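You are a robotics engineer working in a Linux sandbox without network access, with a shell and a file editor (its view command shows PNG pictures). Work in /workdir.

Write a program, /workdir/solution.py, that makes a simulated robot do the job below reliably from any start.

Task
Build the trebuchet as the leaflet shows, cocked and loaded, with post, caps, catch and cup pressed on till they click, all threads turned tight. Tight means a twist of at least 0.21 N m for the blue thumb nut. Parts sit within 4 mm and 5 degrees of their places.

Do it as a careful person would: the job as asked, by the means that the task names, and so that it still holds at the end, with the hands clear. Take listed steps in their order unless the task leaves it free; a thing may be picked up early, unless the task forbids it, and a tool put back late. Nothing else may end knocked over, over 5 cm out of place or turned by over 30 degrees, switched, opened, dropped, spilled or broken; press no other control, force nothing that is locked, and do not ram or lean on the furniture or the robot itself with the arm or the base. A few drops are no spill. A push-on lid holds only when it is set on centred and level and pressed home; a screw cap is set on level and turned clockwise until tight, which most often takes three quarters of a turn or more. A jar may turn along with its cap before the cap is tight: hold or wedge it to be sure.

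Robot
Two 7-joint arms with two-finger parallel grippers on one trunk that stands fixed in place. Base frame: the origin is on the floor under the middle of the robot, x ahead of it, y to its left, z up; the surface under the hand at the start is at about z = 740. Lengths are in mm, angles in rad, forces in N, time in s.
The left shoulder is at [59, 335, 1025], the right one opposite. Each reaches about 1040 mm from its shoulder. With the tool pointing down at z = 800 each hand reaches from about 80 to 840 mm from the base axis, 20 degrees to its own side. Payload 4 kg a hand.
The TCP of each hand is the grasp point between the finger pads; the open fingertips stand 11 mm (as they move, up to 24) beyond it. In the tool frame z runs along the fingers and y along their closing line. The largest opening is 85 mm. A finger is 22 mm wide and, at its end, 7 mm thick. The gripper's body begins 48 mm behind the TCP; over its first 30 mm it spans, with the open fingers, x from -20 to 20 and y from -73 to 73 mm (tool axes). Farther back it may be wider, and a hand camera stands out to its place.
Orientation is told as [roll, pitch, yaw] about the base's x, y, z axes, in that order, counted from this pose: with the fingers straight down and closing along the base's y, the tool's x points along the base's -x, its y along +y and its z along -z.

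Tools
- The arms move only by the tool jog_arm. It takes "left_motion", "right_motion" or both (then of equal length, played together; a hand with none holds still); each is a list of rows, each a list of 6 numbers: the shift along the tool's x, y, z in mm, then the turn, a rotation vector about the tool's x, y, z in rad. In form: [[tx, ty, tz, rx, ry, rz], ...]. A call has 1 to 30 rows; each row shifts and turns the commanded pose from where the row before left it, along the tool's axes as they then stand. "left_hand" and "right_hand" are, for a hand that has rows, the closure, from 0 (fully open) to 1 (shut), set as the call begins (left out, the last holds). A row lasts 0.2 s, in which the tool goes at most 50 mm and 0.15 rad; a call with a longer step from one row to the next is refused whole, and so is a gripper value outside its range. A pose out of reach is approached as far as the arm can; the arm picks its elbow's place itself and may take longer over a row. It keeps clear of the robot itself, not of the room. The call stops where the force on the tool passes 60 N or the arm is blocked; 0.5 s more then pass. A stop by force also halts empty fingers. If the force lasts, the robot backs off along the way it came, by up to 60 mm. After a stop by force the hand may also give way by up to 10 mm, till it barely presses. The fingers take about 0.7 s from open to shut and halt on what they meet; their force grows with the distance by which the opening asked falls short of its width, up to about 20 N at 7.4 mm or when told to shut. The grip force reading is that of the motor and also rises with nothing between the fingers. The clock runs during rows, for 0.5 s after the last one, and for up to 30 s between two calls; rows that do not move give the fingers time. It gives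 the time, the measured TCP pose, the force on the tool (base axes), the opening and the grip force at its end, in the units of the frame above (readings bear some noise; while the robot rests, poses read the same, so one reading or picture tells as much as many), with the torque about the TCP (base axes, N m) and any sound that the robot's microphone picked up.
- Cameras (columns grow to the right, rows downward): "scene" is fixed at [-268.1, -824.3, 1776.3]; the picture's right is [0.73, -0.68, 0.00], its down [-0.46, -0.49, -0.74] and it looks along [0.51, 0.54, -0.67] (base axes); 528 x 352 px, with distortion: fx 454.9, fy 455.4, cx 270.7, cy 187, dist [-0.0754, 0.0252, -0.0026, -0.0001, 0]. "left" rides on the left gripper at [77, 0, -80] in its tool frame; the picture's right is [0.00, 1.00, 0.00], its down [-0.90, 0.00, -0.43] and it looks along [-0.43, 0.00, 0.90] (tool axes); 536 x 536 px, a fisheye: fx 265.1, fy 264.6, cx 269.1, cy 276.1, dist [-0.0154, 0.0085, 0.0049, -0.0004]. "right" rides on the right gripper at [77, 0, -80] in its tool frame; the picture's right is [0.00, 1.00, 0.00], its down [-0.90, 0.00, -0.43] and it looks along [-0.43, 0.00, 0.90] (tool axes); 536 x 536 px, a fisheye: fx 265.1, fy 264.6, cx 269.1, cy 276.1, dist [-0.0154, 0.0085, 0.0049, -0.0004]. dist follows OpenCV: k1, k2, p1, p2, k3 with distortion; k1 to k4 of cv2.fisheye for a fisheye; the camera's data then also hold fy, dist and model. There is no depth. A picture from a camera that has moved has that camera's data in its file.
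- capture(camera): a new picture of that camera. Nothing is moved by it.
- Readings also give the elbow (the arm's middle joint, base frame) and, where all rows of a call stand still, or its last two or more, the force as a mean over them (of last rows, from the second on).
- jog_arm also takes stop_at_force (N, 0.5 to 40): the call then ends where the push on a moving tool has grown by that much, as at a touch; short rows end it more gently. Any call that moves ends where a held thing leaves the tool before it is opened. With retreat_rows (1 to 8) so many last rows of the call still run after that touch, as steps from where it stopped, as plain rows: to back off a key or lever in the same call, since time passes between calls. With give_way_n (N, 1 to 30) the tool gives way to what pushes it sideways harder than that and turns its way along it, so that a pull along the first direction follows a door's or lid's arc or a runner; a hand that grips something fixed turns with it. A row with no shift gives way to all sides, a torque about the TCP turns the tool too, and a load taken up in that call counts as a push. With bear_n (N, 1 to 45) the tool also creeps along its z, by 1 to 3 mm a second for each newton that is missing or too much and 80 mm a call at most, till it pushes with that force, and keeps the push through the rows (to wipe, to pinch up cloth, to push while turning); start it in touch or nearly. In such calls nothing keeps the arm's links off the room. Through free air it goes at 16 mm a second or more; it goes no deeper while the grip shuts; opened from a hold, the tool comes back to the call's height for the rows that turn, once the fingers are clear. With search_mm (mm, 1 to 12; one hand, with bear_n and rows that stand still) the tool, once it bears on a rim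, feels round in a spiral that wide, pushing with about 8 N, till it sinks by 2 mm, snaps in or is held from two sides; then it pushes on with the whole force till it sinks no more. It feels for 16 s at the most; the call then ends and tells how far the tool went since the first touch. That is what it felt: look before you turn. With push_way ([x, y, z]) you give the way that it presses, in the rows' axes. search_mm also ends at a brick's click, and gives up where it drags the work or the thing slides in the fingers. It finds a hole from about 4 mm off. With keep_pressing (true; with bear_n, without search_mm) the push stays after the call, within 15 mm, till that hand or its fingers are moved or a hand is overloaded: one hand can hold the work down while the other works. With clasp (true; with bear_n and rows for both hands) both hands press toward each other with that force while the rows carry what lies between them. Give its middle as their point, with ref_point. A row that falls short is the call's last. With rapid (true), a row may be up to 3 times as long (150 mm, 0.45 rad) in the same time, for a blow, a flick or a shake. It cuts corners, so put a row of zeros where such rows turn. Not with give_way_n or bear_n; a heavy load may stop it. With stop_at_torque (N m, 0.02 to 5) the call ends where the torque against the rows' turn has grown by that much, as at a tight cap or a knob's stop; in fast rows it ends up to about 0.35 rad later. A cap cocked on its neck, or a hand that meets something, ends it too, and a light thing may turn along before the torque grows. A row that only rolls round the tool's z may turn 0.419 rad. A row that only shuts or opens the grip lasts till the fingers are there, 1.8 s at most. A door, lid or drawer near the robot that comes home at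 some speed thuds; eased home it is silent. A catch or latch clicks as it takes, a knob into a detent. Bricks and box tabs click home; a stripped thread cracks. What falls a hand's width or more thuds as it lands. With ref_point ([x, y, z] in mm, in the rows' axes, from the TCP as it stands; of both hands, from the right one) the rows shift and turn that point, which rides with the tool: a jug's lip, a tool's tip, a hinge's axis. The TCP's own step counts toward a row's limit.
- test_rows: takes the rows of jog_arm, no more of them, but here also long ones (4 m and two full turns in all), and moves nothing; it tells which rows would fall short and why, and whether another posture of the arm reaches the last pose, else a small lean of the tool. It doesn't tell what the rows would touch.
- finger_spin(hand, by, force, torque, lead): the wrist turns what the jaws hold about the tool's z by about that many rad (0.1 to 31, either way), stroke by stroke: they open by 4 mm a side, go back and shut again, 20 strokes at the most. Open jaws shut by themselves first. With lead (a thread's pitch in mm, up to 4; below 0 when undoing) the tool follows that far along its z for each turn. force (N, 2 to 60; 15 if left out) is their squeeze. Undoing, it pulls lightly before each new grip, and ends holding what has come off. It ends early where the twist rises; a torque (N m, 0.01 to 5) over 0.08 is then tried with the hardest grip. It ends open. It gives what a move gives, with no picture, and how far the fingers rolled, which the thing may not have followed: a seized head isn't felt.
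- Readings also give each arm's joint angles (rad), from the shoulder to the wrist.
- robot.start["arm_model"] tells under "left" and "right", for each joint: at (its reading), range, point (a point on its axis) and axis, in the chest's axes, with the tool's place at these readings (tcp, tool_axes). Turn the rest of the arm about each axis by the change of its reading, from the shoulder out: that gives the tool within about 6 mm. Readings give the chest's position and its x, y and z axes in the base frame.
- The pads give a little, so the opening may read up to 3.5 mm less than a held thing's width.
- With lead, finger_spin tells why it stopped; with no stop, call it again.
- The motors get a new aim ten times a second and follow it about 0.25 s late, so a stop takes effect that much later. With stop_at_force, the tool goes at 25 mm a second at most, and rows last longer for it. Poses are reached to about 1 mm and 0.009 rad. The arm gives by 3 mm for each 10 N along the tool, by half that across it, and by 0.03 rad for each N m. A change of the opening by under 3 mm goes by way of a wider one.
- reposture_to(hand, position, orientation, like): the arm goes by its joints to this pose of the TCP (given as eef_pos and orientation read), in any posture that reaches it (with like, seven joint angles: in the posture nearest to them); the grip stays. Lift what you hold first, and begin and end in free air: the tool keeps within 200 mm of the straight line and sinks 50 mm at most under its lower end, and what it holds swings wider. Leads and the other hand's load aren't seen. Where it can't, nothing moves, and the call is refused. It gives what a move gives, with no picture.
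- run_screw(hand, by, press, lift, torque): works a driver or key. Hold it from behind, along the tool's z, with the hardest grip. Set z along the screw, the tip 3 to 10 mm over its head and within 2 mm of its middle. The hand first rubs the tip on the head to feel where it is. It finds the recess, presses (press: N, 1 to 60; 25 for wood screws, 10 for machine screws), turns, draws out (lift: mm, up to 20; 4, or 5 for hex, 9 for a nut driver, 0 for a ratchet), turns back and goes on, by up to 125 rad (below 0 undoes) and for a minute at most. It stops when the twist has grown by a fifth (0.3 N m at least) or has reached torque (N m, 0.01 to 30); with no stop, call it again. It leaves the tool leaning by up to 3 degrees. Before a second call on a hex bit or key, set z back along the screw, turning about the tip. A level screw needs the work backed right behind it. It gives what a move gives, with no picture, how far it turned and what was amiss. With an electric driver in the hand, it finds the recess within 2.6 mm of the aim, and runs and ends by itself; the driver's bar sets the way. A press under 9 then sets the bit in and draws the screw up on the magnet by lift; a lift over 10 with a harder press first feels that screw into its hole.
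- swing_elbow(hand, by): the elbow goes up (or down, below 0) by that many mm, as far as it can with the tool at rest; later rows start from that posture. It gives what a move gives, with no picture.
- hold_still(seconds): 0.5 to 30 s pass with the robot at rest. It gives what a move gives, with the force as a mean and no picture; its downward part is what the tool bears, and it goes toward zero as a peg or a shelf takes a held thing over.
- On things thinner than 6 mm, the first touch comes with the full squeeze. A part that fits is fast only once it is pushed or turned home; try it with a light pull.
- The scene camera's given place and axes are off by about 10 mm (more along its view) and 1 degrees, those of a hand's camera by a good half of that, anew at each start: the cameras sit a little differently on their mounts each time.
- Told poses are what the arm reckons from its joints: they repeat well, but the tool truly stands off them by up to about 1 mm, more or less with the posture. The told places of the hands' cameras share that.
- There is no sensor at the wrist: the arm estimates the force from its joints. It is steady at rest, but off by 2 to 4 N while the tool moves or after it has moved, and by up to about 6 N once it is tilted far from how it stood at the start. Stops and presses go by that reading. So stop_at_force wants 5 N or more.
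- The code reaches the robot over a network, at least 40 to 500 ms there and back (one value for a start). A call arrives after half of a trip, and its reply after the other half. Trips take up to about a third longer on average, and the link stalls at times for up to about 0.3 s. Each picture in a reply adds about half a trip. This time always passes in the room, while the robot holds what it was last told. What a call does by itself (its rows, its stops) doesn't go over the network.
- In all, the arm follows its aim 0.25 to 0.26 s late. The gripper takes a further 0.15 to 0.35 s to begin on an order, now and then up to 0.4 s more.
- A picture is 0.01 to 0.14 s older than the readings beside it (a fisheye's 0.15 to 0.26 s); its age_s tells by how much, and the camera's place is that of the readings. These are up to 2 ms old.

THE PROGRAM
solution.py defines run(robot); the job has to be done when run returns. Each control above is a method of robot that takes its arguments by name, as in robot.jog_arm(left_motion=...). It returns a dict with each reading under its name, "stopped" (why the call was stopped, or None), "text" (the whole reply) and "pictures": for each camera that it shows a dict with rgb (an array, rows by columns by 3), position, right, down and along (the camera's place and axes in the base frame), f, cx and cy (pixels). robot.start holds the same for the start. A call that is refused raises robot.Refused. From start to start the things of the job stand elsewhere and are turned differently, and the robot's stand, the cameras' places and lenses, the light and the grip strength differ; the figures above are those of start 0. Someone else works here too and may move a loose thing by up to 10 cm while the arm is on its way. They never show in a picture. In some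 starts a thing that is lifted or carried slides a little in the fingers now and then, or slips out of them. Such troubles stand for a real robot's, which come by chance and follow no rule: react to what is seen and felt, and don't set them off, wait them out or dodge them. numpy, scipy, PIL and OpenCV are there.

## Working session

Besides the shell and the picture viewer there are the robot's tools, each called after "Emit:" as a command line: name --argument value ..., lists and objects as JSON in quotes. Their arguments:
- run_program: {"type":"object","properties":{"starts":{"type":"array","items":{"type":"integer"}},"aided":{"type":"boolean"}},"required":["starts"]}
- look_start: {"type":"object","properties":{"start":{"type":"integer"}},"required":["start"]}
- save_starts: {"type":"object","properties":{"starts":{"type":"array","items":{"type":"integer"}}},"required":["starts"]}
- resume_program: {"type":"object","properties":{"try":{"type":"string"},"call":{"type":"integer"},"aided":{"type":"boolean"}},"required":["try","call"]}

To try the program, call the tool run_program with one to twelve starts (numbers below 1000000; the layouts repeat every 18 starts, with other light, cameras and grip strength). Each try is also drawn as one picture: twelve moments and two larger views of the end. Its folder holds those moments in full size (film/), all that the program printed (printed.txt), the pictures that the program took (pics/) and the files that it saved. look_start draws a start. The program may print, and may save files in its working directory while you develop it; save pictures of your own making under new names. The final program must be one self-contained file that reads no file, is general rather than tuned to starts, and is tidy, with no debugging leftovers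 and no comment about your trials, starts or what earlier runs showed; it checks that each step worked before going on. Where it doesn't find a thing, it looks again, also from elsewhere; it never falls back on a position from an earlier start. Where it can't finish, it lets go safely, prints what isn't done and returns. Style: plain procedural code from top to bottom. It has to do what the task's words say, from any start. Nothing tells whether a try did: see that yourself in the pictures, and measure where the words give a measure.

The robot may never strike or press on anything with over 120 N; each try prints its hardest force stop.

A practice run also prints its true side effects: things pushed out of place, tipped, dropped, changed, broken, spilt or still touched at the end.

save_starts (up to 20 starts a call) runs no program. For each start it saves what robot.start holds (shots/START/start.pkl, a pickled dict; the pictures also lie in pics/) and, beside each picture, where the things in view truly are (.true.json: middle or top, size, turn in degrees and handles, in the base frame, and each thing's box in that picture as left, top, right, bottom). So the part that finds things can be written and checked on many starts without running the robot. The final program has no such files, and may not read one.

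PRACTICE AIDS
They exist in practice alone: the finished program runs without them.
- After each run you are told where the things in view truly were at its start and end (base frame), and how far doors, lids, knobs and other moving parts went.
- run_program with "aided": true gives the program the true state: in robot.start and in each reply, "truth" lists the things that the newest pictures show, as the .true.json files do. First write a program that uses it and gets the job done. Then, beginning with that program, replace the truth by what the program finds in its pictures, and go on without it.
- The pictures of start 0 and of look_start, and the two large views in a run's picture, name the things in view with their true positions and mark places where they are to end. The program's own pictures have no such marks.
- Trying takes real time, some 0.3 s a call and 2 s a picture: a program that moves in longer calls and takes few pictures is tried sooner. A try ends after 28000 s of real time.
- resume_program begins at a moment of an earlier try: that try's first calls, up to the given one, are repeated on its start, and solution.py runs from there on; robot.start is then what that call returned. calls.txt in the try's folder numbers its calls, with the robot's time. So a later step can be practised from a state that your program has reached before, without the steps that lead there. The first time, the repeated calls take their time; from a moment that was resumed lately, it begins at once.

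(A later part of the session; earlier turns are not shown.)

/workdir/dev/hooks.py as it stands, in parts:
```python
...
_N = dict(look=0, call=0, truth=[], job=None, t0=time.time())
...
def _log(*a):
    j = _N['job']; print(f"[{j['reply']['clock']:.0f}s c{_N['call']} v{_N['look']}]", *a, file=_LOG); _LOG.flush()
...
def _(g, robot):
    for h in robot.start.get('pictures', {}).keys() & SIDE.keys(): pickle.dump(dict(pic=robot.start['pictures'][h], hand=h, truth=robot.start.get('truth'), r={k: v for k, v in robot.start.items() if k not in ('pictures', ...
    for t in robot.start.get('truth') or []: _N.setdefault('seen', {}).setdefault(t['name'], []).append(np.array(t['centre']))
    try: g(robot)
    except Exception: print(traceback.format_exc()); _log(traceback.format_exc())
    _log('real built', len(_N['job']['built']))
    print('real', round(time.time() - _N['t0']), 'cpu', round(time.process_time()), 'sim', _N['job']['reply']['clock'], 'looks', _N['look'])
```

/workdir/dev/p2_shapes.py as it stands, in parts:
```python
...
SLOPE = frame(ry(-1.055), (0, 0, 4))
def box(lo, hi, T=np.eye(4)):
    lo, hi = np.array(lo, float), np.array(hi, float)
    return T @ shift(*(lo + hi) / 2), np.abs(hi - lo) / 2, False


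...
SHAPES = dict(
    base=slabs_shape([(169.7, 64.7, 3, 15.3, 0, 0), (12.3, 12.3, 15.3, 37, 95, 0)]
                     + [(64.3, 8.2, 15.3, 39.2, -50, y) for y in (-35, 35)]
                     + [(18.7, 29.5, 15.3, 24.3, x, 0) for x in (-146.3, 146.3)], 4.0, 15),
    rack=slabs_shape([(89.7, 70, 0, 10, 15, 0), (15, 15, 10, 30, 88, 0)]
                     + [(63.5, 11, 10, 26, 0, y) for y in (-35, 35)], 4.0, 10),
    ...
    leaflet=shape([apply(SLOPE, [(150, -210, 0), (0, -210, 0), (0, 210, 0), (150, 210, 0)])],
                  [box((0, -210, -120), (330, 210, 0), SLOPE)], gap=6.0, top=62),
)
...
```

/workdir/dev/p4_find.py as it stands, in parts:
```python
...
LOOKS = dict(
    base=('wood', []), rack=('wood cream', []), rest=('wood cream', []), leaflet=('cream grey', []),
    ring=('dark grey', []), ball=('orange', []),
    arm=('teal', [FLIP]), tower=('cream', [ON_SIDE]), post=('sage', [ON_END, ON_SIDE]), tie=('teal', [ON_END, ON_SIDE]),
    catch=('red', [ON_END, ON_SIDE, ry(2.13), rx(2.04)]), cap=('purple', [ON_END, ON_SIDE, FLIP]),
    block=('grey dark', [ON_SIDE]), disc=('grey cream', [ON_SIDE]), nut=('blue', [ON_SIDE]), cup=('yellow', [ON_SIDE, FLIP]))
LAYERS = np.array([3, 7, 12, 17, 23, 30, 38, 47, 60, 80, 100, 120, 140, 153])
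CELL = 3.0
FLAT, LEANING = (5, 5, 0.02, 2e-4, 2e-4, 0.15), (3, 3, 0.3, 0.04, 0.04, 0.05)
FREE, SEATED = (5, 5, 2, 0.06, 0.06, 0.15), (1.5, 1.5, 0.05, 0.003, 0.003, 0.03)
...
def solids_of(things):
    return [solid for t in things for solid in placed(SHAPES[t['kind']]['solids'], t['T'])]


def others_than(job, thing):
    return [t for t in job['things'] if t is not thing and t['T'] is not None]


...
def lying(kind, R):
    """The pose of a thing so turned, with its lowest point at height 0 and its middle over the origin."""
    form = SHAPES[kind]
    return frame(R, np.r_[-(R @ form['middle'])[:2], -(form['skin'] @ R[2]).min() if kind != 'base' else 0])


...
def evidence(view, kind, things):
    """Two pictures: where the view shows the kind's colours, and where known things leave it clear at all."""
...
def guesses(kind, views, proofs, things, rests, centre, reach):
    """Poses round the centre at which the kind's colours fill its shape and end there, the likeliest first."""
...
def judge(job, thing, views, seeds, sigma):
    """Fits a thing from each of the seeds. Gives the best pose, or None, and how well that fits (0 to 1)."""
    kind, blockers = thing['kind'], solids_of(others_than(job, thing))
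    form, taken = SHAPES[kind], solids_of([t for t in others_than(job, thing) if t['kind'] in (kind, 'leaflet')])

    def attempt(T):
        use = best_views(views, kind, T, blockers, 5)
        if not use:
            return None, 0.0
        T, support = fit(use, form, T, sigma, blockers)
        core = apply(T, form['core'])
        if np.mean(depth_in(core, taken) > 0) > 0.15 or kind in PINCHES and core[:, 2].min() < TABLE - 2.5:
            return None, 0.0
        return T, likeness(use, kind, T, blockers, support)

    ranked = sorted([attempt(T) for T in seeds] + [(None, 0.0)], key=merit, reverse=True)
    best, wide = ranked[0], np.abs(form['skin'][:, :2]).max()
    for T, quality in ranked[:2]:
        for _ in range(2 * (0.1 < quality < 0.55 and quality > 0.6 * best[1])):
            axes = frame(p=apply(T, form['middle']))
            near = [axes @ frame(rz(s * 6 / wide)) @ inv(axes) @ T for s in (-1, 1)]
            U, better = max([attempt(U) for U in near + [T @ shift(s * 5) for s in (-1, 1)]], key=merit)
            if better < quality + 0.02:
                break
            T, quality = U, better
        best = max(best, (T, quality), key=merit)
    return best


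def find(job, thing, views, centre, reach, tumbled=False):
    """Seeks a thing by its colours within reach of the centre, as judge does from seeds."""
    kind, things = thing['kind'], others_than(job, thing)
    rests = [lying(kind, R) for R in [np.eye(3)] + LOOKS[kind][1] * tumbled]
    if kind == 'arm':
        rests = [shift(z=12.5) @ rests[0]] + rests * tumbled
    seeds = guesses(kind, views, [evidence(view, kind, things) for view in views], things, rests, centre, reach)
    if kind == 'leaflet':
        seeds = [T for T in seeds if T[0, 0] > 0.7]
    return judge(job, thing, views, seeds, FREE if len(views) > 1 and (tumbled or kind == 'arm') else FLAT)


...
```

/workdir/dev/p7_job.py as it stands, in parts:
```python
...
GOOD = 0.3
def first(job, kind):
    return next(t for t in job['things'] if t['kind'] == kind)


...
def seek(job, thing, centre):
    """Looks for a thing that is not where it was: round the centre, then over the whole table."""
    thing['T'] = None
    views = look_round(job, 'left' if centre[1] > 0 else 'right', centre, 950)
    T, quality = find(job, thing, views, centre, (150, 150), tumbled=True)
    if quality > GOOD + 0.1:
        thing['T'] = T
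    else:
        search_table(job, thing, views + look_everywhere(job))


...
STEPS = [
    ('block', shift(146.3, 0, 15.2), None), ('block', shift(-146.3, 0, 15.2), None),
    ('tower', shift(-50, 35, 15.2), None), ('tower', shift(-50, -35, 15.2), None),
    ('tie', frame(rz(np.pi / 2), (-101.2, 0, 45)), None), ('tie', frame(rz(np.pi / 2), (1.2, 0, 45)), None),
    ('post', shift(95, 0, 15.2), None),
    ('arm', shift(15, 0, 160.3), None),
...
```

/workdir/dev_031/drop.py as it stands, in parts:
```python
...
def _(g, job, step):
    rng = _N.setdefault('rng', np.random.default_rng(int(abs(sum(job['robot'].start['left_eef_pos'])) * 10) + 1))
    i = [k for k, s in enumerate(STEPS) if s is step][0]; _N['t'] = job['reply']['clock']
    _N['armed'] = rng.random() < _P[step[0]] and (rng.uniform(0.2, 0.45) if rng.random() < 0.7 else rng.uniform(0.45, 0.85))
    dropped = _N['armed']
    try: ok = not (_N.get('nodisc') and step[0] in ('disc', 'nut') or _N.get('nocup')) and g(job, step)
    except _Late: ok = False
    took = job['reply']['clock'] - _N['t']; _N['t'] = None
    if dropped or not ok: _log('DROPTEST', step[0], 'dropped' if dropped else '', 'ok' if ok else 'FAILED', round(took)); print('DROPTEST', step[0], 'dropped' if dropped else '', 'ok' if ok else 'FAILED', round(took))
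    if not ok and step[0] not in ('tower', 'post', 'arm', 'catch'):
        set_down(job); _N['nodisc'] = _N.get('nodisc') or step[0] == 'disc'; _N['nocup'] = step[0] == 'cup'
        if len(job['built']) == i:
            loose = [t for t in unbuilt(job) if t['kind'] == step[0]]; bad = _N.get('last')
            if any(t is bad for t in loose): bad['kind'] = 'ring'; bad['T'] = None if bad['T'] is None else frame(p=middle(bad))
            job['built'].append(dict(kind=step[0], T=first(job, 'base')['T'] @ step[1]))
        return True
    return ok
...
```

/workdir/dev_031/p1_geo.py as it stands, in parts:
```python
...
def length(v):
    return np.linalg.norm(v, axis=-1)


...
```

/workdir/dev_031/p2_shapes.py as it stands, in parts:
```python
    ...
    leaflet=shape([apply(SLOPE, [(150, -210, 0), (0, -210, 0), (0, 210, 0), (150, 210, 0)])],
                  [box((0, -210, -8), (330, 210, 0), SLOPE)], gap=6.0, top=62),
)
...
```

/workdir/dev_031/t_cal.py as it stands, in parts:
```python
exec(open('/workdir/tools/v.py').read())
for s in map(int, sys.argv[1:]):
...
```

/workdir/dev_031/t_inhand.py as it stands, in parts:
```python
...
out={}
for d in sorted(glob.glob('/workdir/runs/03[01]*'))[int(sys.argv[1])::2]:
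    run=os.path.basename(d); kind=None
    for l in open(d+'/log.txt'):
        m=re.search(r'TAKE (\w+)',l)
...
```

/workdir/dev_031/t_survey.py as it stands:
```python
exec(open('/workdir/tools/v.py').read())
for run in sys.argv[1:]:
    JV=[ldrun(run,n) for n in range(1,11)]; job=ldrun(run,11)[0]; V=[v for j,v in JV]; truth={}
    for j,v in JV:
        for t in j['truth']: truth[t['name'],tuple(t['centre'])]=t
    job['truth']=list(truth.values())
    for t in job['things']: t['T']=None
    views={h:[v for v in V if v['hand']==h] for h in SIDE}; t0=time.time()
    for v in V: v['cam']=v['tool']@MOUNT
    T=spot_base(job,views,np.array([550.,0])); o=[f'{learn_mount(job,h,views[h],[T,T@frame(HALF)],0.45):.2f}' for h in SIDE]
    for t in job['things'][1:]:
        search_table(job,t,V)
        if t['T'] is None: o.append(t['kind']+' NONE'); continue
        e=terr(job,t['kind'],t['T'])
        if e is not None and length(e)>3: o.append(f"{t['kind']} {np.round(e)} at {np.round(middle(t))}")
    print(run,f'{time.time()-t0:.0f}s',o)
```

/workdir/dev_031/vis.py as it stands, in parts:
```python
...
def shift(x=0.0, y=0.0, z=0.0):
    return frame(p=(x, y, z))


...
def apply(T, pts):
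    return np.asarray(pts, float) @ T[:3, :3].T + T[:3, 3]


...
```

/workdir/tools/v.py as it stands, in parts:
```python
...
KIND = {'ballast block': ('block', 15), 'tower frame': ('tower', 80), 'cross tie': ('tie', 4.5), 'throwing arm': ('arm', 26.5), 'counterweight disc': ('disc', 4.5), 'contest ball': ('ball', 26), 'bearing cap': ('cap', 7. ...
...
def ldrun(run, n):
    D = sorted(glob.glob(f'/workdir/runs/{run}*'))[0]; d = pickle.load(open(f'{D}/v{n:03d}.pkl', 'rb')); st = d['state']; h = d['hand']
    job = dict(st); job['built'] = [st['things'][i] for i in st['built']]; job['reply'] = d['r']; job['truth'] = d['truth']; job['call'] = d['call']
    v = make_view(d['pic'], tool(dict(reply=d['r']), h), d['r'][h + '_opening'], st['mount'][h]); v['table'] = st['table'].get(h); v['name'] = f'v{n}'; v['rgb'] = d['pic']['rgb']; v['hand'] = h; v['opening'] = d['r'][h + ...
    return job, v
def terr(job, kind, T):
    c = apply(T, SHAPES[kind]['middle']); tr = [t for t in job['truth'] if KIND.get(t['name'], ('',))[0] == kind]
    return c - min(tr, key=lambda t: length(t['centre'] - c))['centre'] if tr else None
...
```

```bash
cd /workdir; python3 - <<'E'
def sub(f,a,b):
    s=open(f).read(); assert s.count(a)==1,(f,a,s.count(a)); open(f,'w').write(s.replace(a,b))
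sub('dev/p2_shapes.py','box((0, -210, -120), (330, 210, 0), SLOPE)','box((0, -210, -8), (330, 210, 0), SLOPE)')
sub('dev/p4_find.py','''    form, taken = SHAPES[kind], solids_of([t for t in others_than(job, thing) if t['kind'] in (kind, 'leaflet')])
''','''    form, taken = SHAPES[kind], solids_of([t for t in others_than(job, thing) if t['kind'] == kind])
    taken += [box((0, -210, -120), (330, 210, 0), t['T'] @ SLOPE) for t in others_than(job, thing) if t['kind'] == 'leaflet']
''')
sub('dev/p4_find.py','''def find(job, thing, views, centre, reach, tumbled=False):
    """Seeks a thing by its colours within reach of the centre, as judge does from seeds."""
    kind, things = thing['kind'], others_than(job, thing)
    rests = [lying(kind, R) for R in [np.eye(3)] + LOOKS[kind][1] * tumbled]
    if kind == 'arm':
        rests = [shift(z=12.5) @ rests[0]] + rests * tumbled
    seeds = guesses(kind, views, [evidence(view, kind, things) for view in views], things, rests, centre, reach)
    if kind == 'leaflet':
        seeds = [T for T in seeds if T[0, 0] > 0.7]
    return judge(job, thing, views, seeds, FREE if len(views) > 1 and (tumbled or kind == 'arm') else FLAT)
''','''def find(job, thing, views, centre, reach, tumbled=False, props=((np.eye(3), 0),)):
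    """Seeks a thing by its colours within reach of the centre, as judge does from seeds.

    The props are slants and heights by which something under it may have raised it."""
    kind, things = thing['kind'], others_than(job, thing)
    rests = [shift(z=z) @ lying(kind, slant @ R) for R in [np.eye(3)] + LOOKS[kind][1] * tumbled for slant, z in props]
    if kind == 'arm':
        rests = [shift(z=12.5) @ lying(kind, np.eye(3))] + rests * tumbled
    seeds = guesses(kind, views, [evidence(view, kind, things) for view in views], things, rests, centre, reach)
    if kind == 'leaflet':
        seeds = [T for T in seeds if T[0, 0] > 0.7]
    level, quality = judge(job, thing, views, seeds, FLAT)
    if len(views) > 1 and (tumbled or kind == 'arm'):
        T, better = judge(job, thing, views, seeds, FREE)
        if better > quality + 0.06:
            return T, better
    return level, quality
''')
sub('dev/p4_find.py','''LAYERS = np.array''','''PROPS = [(np.eye(3), z) for z in (12, 22)] + [(R(a), 0) for R in (rx, ry) for a in (-0.7, -0.3, 0.3, 0.7)]
LAYERS = np.array''')
E
cat > dev/t_seek.py <<'E'
exec(open('/workdir/tools/v.py').read())
import re
def seeks():
    for d in sorted(glob.glob('/workdir/runs/03[01]*')+glob.glob('/workdir/runs/03[2-9]*')):
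        run=os.path.basename(d); n=0
        for l in open(d+'/log.txt'):
            m=re.search(r' v(\d+)\]\s+judge (\w+) 3 ',l)
            if m and m.group(2)!='base' and n<int(os.environ.get('N',9)) and not(run[-2:] in('54','55','59') and n>0): n+=1; yield run,int(m.group(1)),m.group(2)
S=[s for s in seeks() if len(sys.argv)<3 or any(k in s[0]+s[2] for k in sys.argv[2:])]
for run,n,kind in S[int(sys.argv[1])::2]:
    job,v=ldrun(run,n); views=[ldrun(run,n-2)[1],ldrun(run,n-1)[1],v]
    c=[t for t in job['things'] if t['kind']==kind and t['T'] is None]
    if not c: continue
    centre=views[1]['tool'][:3,3]; out=''
    for props in ([(np.eye(3),0)],PROPS):
        t0=time.time(); T,q=find(job,c[0],views,centre,(150,150),True,props)
        tr=[t for t in job['truth'] if KIND.get(t['name'],('',))[0]==kind]
        e=terr(job,kind,T) if T is not None else None
        tl=min(tr,key=lambda t:length(t['centre']-apply(T,SHAPES[kind]['middle'])))['tilt'] if e is not None else None
        out+=f" | q{q:.2f} t{np.degrees(np.arccos(np.clip(T[2,2],-1,1))) if T is not None else 0:.0f}/{tl} e{length(e) if e is not None else -1:.1f} {time.time()-t0:.0f}s"
    print(run[2:].replace('start',''),n,kind,out,flush=True)
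E
time (python3 dev/t_seek.py 0 > tmp/i0.txt 2>&1 & python3 dev/t_seek.py 1 > tmp/i1.txt 2>&1; wait); cat tmp/i0.txt tmp/i1.txt | sort
```

```text
                                                                   ~~^~~~~~~~~~~~~
                                                                   ~~^~~~~~~~~~~~~
                        ~~~~^^^^^^^^^^^^^^^^^^^^^^^^^^^^^^^^^^^^^^^^^^^^
                        ~~~~^^^^^^^^^^^^^^^^^^^^^^^^^^^^^^^^^^^^^^^^^^^^
                     ~~~~~~~~^^^^^^^^^^^^
                     ~~~~~~~~^^^^^^^^^^^^
    cells, weights = template(kind, rest)
    cells, weights = template(kind, rest)
    return np.vstack([inside, around]), np.r_[np.full(len(inside), 1 / len(inside)), np.full(len(around), -0.6 / len(around))]
    return np.vstack([inside, around]), np.r_[np.full(len(inside), 1 / len(inside)), np.full(len(around), -0.6 / len(around))]
    seeds = guesses(kind, views, [evidence(view, kind, things) for view in views], things, rests, centre, reach)
    seeds = guesses(kind, views, [evidence(view, kind, things) for view in views], things, rests, centre, reach)
    t0=time.time(); T,q=find(job,c[0],views,centre,(150,150),True,props)
    t0=time.time(); T,q=find(job,c[0],views,centre,(150,150),True,props)
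  File "/workdir/dev/p4_find.py", line 143, in template
  File "/workdir/dev/p4_find.py", line 143, in template
  File "/workdir/dev/p4_find.py", line 155, in guesses
  File "/workdir/dev/p4_find.py", line 155, in guesses
  File "/workdir/dev/p4_find.py", line 247, in find
  File "/workdir/dev/p4_find.py", line 247, in find
  File "/workdir/dev/t_seek.py", line 16, in <module>
  File "/workdir/dev/t_seek.py", line 16, in <module>
0_45 24 block  | q0.68 t0/0 e1.0 1s | q0.67 t1/0 e1.4 2s
0_52 106 cap  | q0.68 t96/180 e12.6 1s | q0.61 t90/180 e39.1 2s
0_52 109 cap  | q0.58 t180/180 e1.0 1s | q0.58 t164/180 e2.0 2s
0_52 112 cap  | q0.63 t11/180 e8.1 1s | q0.60 t164/180 e3.1 2s
0_52 115 cap  | q0.56 t180/180 e1.0 1s | q0.59 t164/180 e3.0 2s
0_52 118 cap  | q0.61 t180/180 e1.0 1s | q0.58 t167/180 e2.0 2s
0_52 121 cap  | q0.61 t180/180 e1.0 1s | q0.60 t179/180 e1.1 2s
0_52 124 cap  | q0.62 t180/180 e1.0 1s | q0.56 t16/180 e6.5 3s
0_52 52 catch  | q0.76 t0/0 e1.0 1s | q0.77 t2/0 e1.4 3s
0_52 65 cap  | q0.75 t0/180 e0.7 1s | q0.78 t2/180 e0.9 2s
1_54 19 block  | q0.67 t0/0 e0.6 2s | q0.75 t2/0 e2.0 2s
1_56 51 catch  | q0.78 t0/0 e0.7 1s | q0.83 t2/0 e0.7 3s
1_56 86 nut  | q0.97 t1/None e-1.0 1s | q0.91 t1/None e-1.0 2s
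1_57 62 cap  | q0.55 t90/180 e0.5 1s | q0.63 t106/180 e1.7 2s
1_57 77 cap  | q0.70 t90/90 e0.3 1s | q0.60 t90/90 e2.3 2s
1_58 17 block  | q0.84 t0/0 e0.8 1s | q0.77 t9/0 e3.1 2s
1_58 62 block  | q0.77 t0/0 e1.1 1s | q0.78 t2/0 e1.8 1s
1_59 49 tie  | q0.71 t53/46 e0.5 4s | q0.70 t52/46 e0.5 4s
1_60 116 nut  | q0.72 t0/None e-1.0 1s | q0.74 t3/None e-1.0 2s
1_60 50 arm  | q0.66 t2/2 e1.2 7s | q0.65 t2/2 e1.2 8s
1_60 56 arm  | q0.55 t0/2 e2.3 6s | q0.03 t180/2 e55.7 5s
1_60 85 cap  | q0.89 t0/0 e0.9 1s | q0.90 t2/0 e0.7 2s
1_62 24 block  | q0.78 t0/0 e1.4 1s | q0.67 t7/0 e2.3 2s
Traceback (most recent call last):
Traceback (most recent call last):
ZeroDivisionError: division by zero
ZeroDivisionError: division by zero
real	1m25.383s
user	1m54.262s
sys	0m2.042s
```

```bash
cd /workdir; python3 - <<'E'
def sub(f,a,b):
    s=open(f).read(); assert s.count(a)==1,(f,a,s.count(a)); open(f,'w').write(s.replace(a,b))
sub('dev/p4_find.py','''np.r_[np.full(len(inside), 1 / len(inside)), np.full(len(around), -0.6 / len(around))]''','''np.r_[np.ones(len(inside)) / len(inside), -0.6 * np.ones(len(around)) / len(around)]''')
E
time (python3 dev/t_seek.py 0 031 > tmp/i0.txt 2>&1 & python3 dev/t_seek.py 1 031 > tmp/i1.txt 2>&1; wait); cat tmp/i0.txt tmp/i1.txt | sort | grep -v '^1_5[68]\|^1_60\|^1_62'
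```

```text
1_54 19 block  | q0.67 t0/0 e0.6 2s | q0.75 t2/0 e2.0 2s
1_55 28 tower  | q0.30 t3/16 e16.5 8s | q0.65 t16/16 e0.7 6s
1_57 104 nut  | q0.58 t90/None e-1.0 2s | q0.59 t89/None e-1.0 2s
1_57 23 block  | q0.74 t5/90 e1.9 2s | q0.34 t97/90 e11.9 3s
1_57 62 cap  | q0.55 t90/180 e0.5 1s | q0.63 t106/180 e1.7 2s
1_57 73 cap  | q0.70 t90/90 e0.4 1s | q0.69 t89/90 e1.4 2s
1_57 77 cap  | q0.70 t90/90 e0.3 1s | q0.60 t90/90 e2.3 2s
1_59 49 tie  | q0.71 t53/46 e0.5 3s | q0.70 t52/46 e0.5 4s
1_63 100 cap  | q0.79 t0/0 e0.5 1s | q0.83 t4/0 e0.3 2s
1_63 129 nut  | q0.07 t90/None e-1.0 1s | q0.07 t24/None e-1.0 2s
1_63 21 block  | q0.71 t0/0 e0.4 1s | q0.44 t0/0 e11.9 2s
1_63 31 block  | q0.71 t0/180 e0.5 1s | q0.70 t1/180 e0.6 3s
1_63 60 arm  | q0.34 t0/0 e23.5 10s | q0.04 t180/0 e61.0 9s
1_63 79 catch  | q0.57 t127/180 e7.8 3s | q0.57 t166/180 e3.3 3s
1_63 85 catch  | q0.50 t132/None e-1.0 3s | q0.49 t2/None e-1.0 5s
1_64 107 nut  | q0.73 t0/None e-1.0 1s | q0.72 t7/None e-1.0 2s
1_64 125 ball  | q0.97 t0/34 e0.9 1s | q1.00 t40/34 e1.4 2s
1_64 21 block  | q0.77 t1/0 e1.5 2s | q0.56 t17/0 e3.3 2s
1_64 44 tie  | q0.79 t0/0 e0.8 3s | q0.75 t17/0 e2.8 7s
1_64 53 tie  | q0.92 t11/0 e1.5 2s | q0.93 t10/0 e1.5 4s
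1_64 58 tie  | q0.90 t9/0 e1.3 2s | q0.89 t10/0 e1.4 3s
1_64 83 cap  | q0.85 t90/90 e0.5 1s | q0.87 t93/90 e1.0 2s
1_66 51 tie  | q0.96 t6/0 e0.6 1s | q0.95 t7/0 e0.7 3s
1_66 88 disc  | q0.78 t0/0 e0.6 1s | q0.81 t2/0 e0.5 2s
1_66 97 nut  | q0.76 t0/None e-1.0 1s | q0.77 t11/None e-1.0 1s
1_70 112 cup  | q0.89 t180/None e-1.0 2s | q0.88 t180/None e-1.0 3s
1_70 38 tie  | q0.85 t0/0 e1.4 1s | q0.87 t2/0 e1.6 3s
1_70 47 tie  | q0.91 t5/0 e0.3 1s | q0.95 t6/0 e0.2 5s
1_70 68 cap  | q0.79 t0/0 e1.0 1s | q0.81 t2/0 e0.8 2s
1_70 77 cap  | q0.81 t0/0 e1.2 1s | q0.81 t10/0 e0.8 3s
1_70 87 disc  | q0.80 t0/0 e0.6 1s | q0.85 t4/0 e1.2 2s
real	2m57.677s
user	5m1.202s
sys	0m3.885s
```

```bash
cd /workdir; python3 - <<'E'
def sub(f,a,b):
    s=open(f).read(); assert s.count(a)==1,(f,a,s.count(a)); open(f,'w').write(s.replace(a,b))
sub('dev/p4_find.py','''            U, better = max([attempt(U) for U in near + [T @ shift(s * 5) for s in (-1, 1)]], key=merit)
''','''            near += [T @ shift(s * by) for s in (-1, 1) for by in (5, 13, 21) if by < max(6, wide / 4)]
            U, better = max(map(attempt, near), key=merit)
''')
sub('dev/p7_job.py','''    if quality > GOOD + 0.1:
        thing['T'] = T
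''','''    if quality < 0.55:
        T, quality = max((T, quality), find(job, thing, views, centre, (150, 150), tumbled=True, props=PROPS), key=merit)
    if quality > GOOD + 0.1:
        thing['T'] = T
''')
E
cat > tmp/b.py <<'E'
exec(open('/workdir/tools/v.py').read())
for run,n,kind in (('031_start54',39,'tower'),('031_start54',46,'tower'),('031_start63',60,'arm'),('031_start60',47,'arm'),('031_start60',62,'arm')):
    job,v=ldrun(run,n); views=[ldrun(run,n-2)[1],ldrun(run,n-1)[1],v]
    c=[t for t in job['things'] if t['kind']==kind and t['T'] is None]
    centre=views[1]['tool'][:3,3]; out=''
    for props in ([(np.eye(3),0)],PROPS):
        t0=time.time(); T,q=find(job,c[0],views,centre,(150,150),True,props)
        e=terr(job,kind,T) if T is not None else None
        out+=f" | q{q:.2f} {e} {time.time()-t0:.0f}s"
    print(run,n,kind,out,flush=True)
E
python3 tmp/b.py
```

```text
031_start54 39 tower  | q0.32 [ -0.69  -4.38 -16.  ] 9s | q0.60 [ 0.65 -0.08  0.59] 9s
031_start54 46 tower  | q0.16 [ 11.09  -9.52 -15.  ] 6s | q0.35 [ 11.91   1.22 -18.36] 13s
031_start63 60 arm  | q0.51 [-0.3   0.67  0.84] 22s | q0.04 [ 8.1  59.58 10.32] 11s
031_start60 47 arm  | q0.53 [-0.95 -1.46 -1.62] 20s | q0.03 [ 30.58 -53.82  20.33] 10s
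031_start60 62 arm  | q0.68 [-0.25 -1.37  0.78] 18s | q0.03 [ 27.52 120.88  10.33] 10s
```

```bash
cd /workdir; python3 - <<'E'
def sub(f,a,b):
    s=open(f).read(); assert s.count(a)==1,(f,a,s.count(a)); open(f,'w').write(s.replace(a,b))
sub('dev/drop.py',"i = [k for k, s in enumerate(STEPS) if s is step][0]; _N['t'] = job['reply']['clock']","i = [k for k, s in enumerate(STEPS) if s is step][0]; t0 = _N['t'] = job['reply']['clock']")
sub('dev/drop.py',"took = job['reply']['clock'] - _N['t'];","took = job['reply']['clock'] - t0;")
sub('dev/drop.py',"job['built'].append(dict(kind=step[0], T=first(job, 'base')['T'] @ step[1]))","job['built'].append(dict(kind=step[0], T=first(job, 'base')['T'] @ step[1])); job['things'].append(job['built'][-1])")
sub('dev/hooks.py',"except Exception: print(traceback.format_exc()); _log(traceback.format_exc())","except Exception: print(traceback.format_exc()[-300:]); _log(traceback.format_exc())")
E
tools/mk.sh hooks; timeout 900 python3 dev/t_survey.py 030_start36 030_start50 2>&1 | tail -8 | cut -c1-250
```

```text
1721 solution.py
030_start36 57s ['0.74', '0.80']
030_start50 60s ['0.76', '0.77']
```

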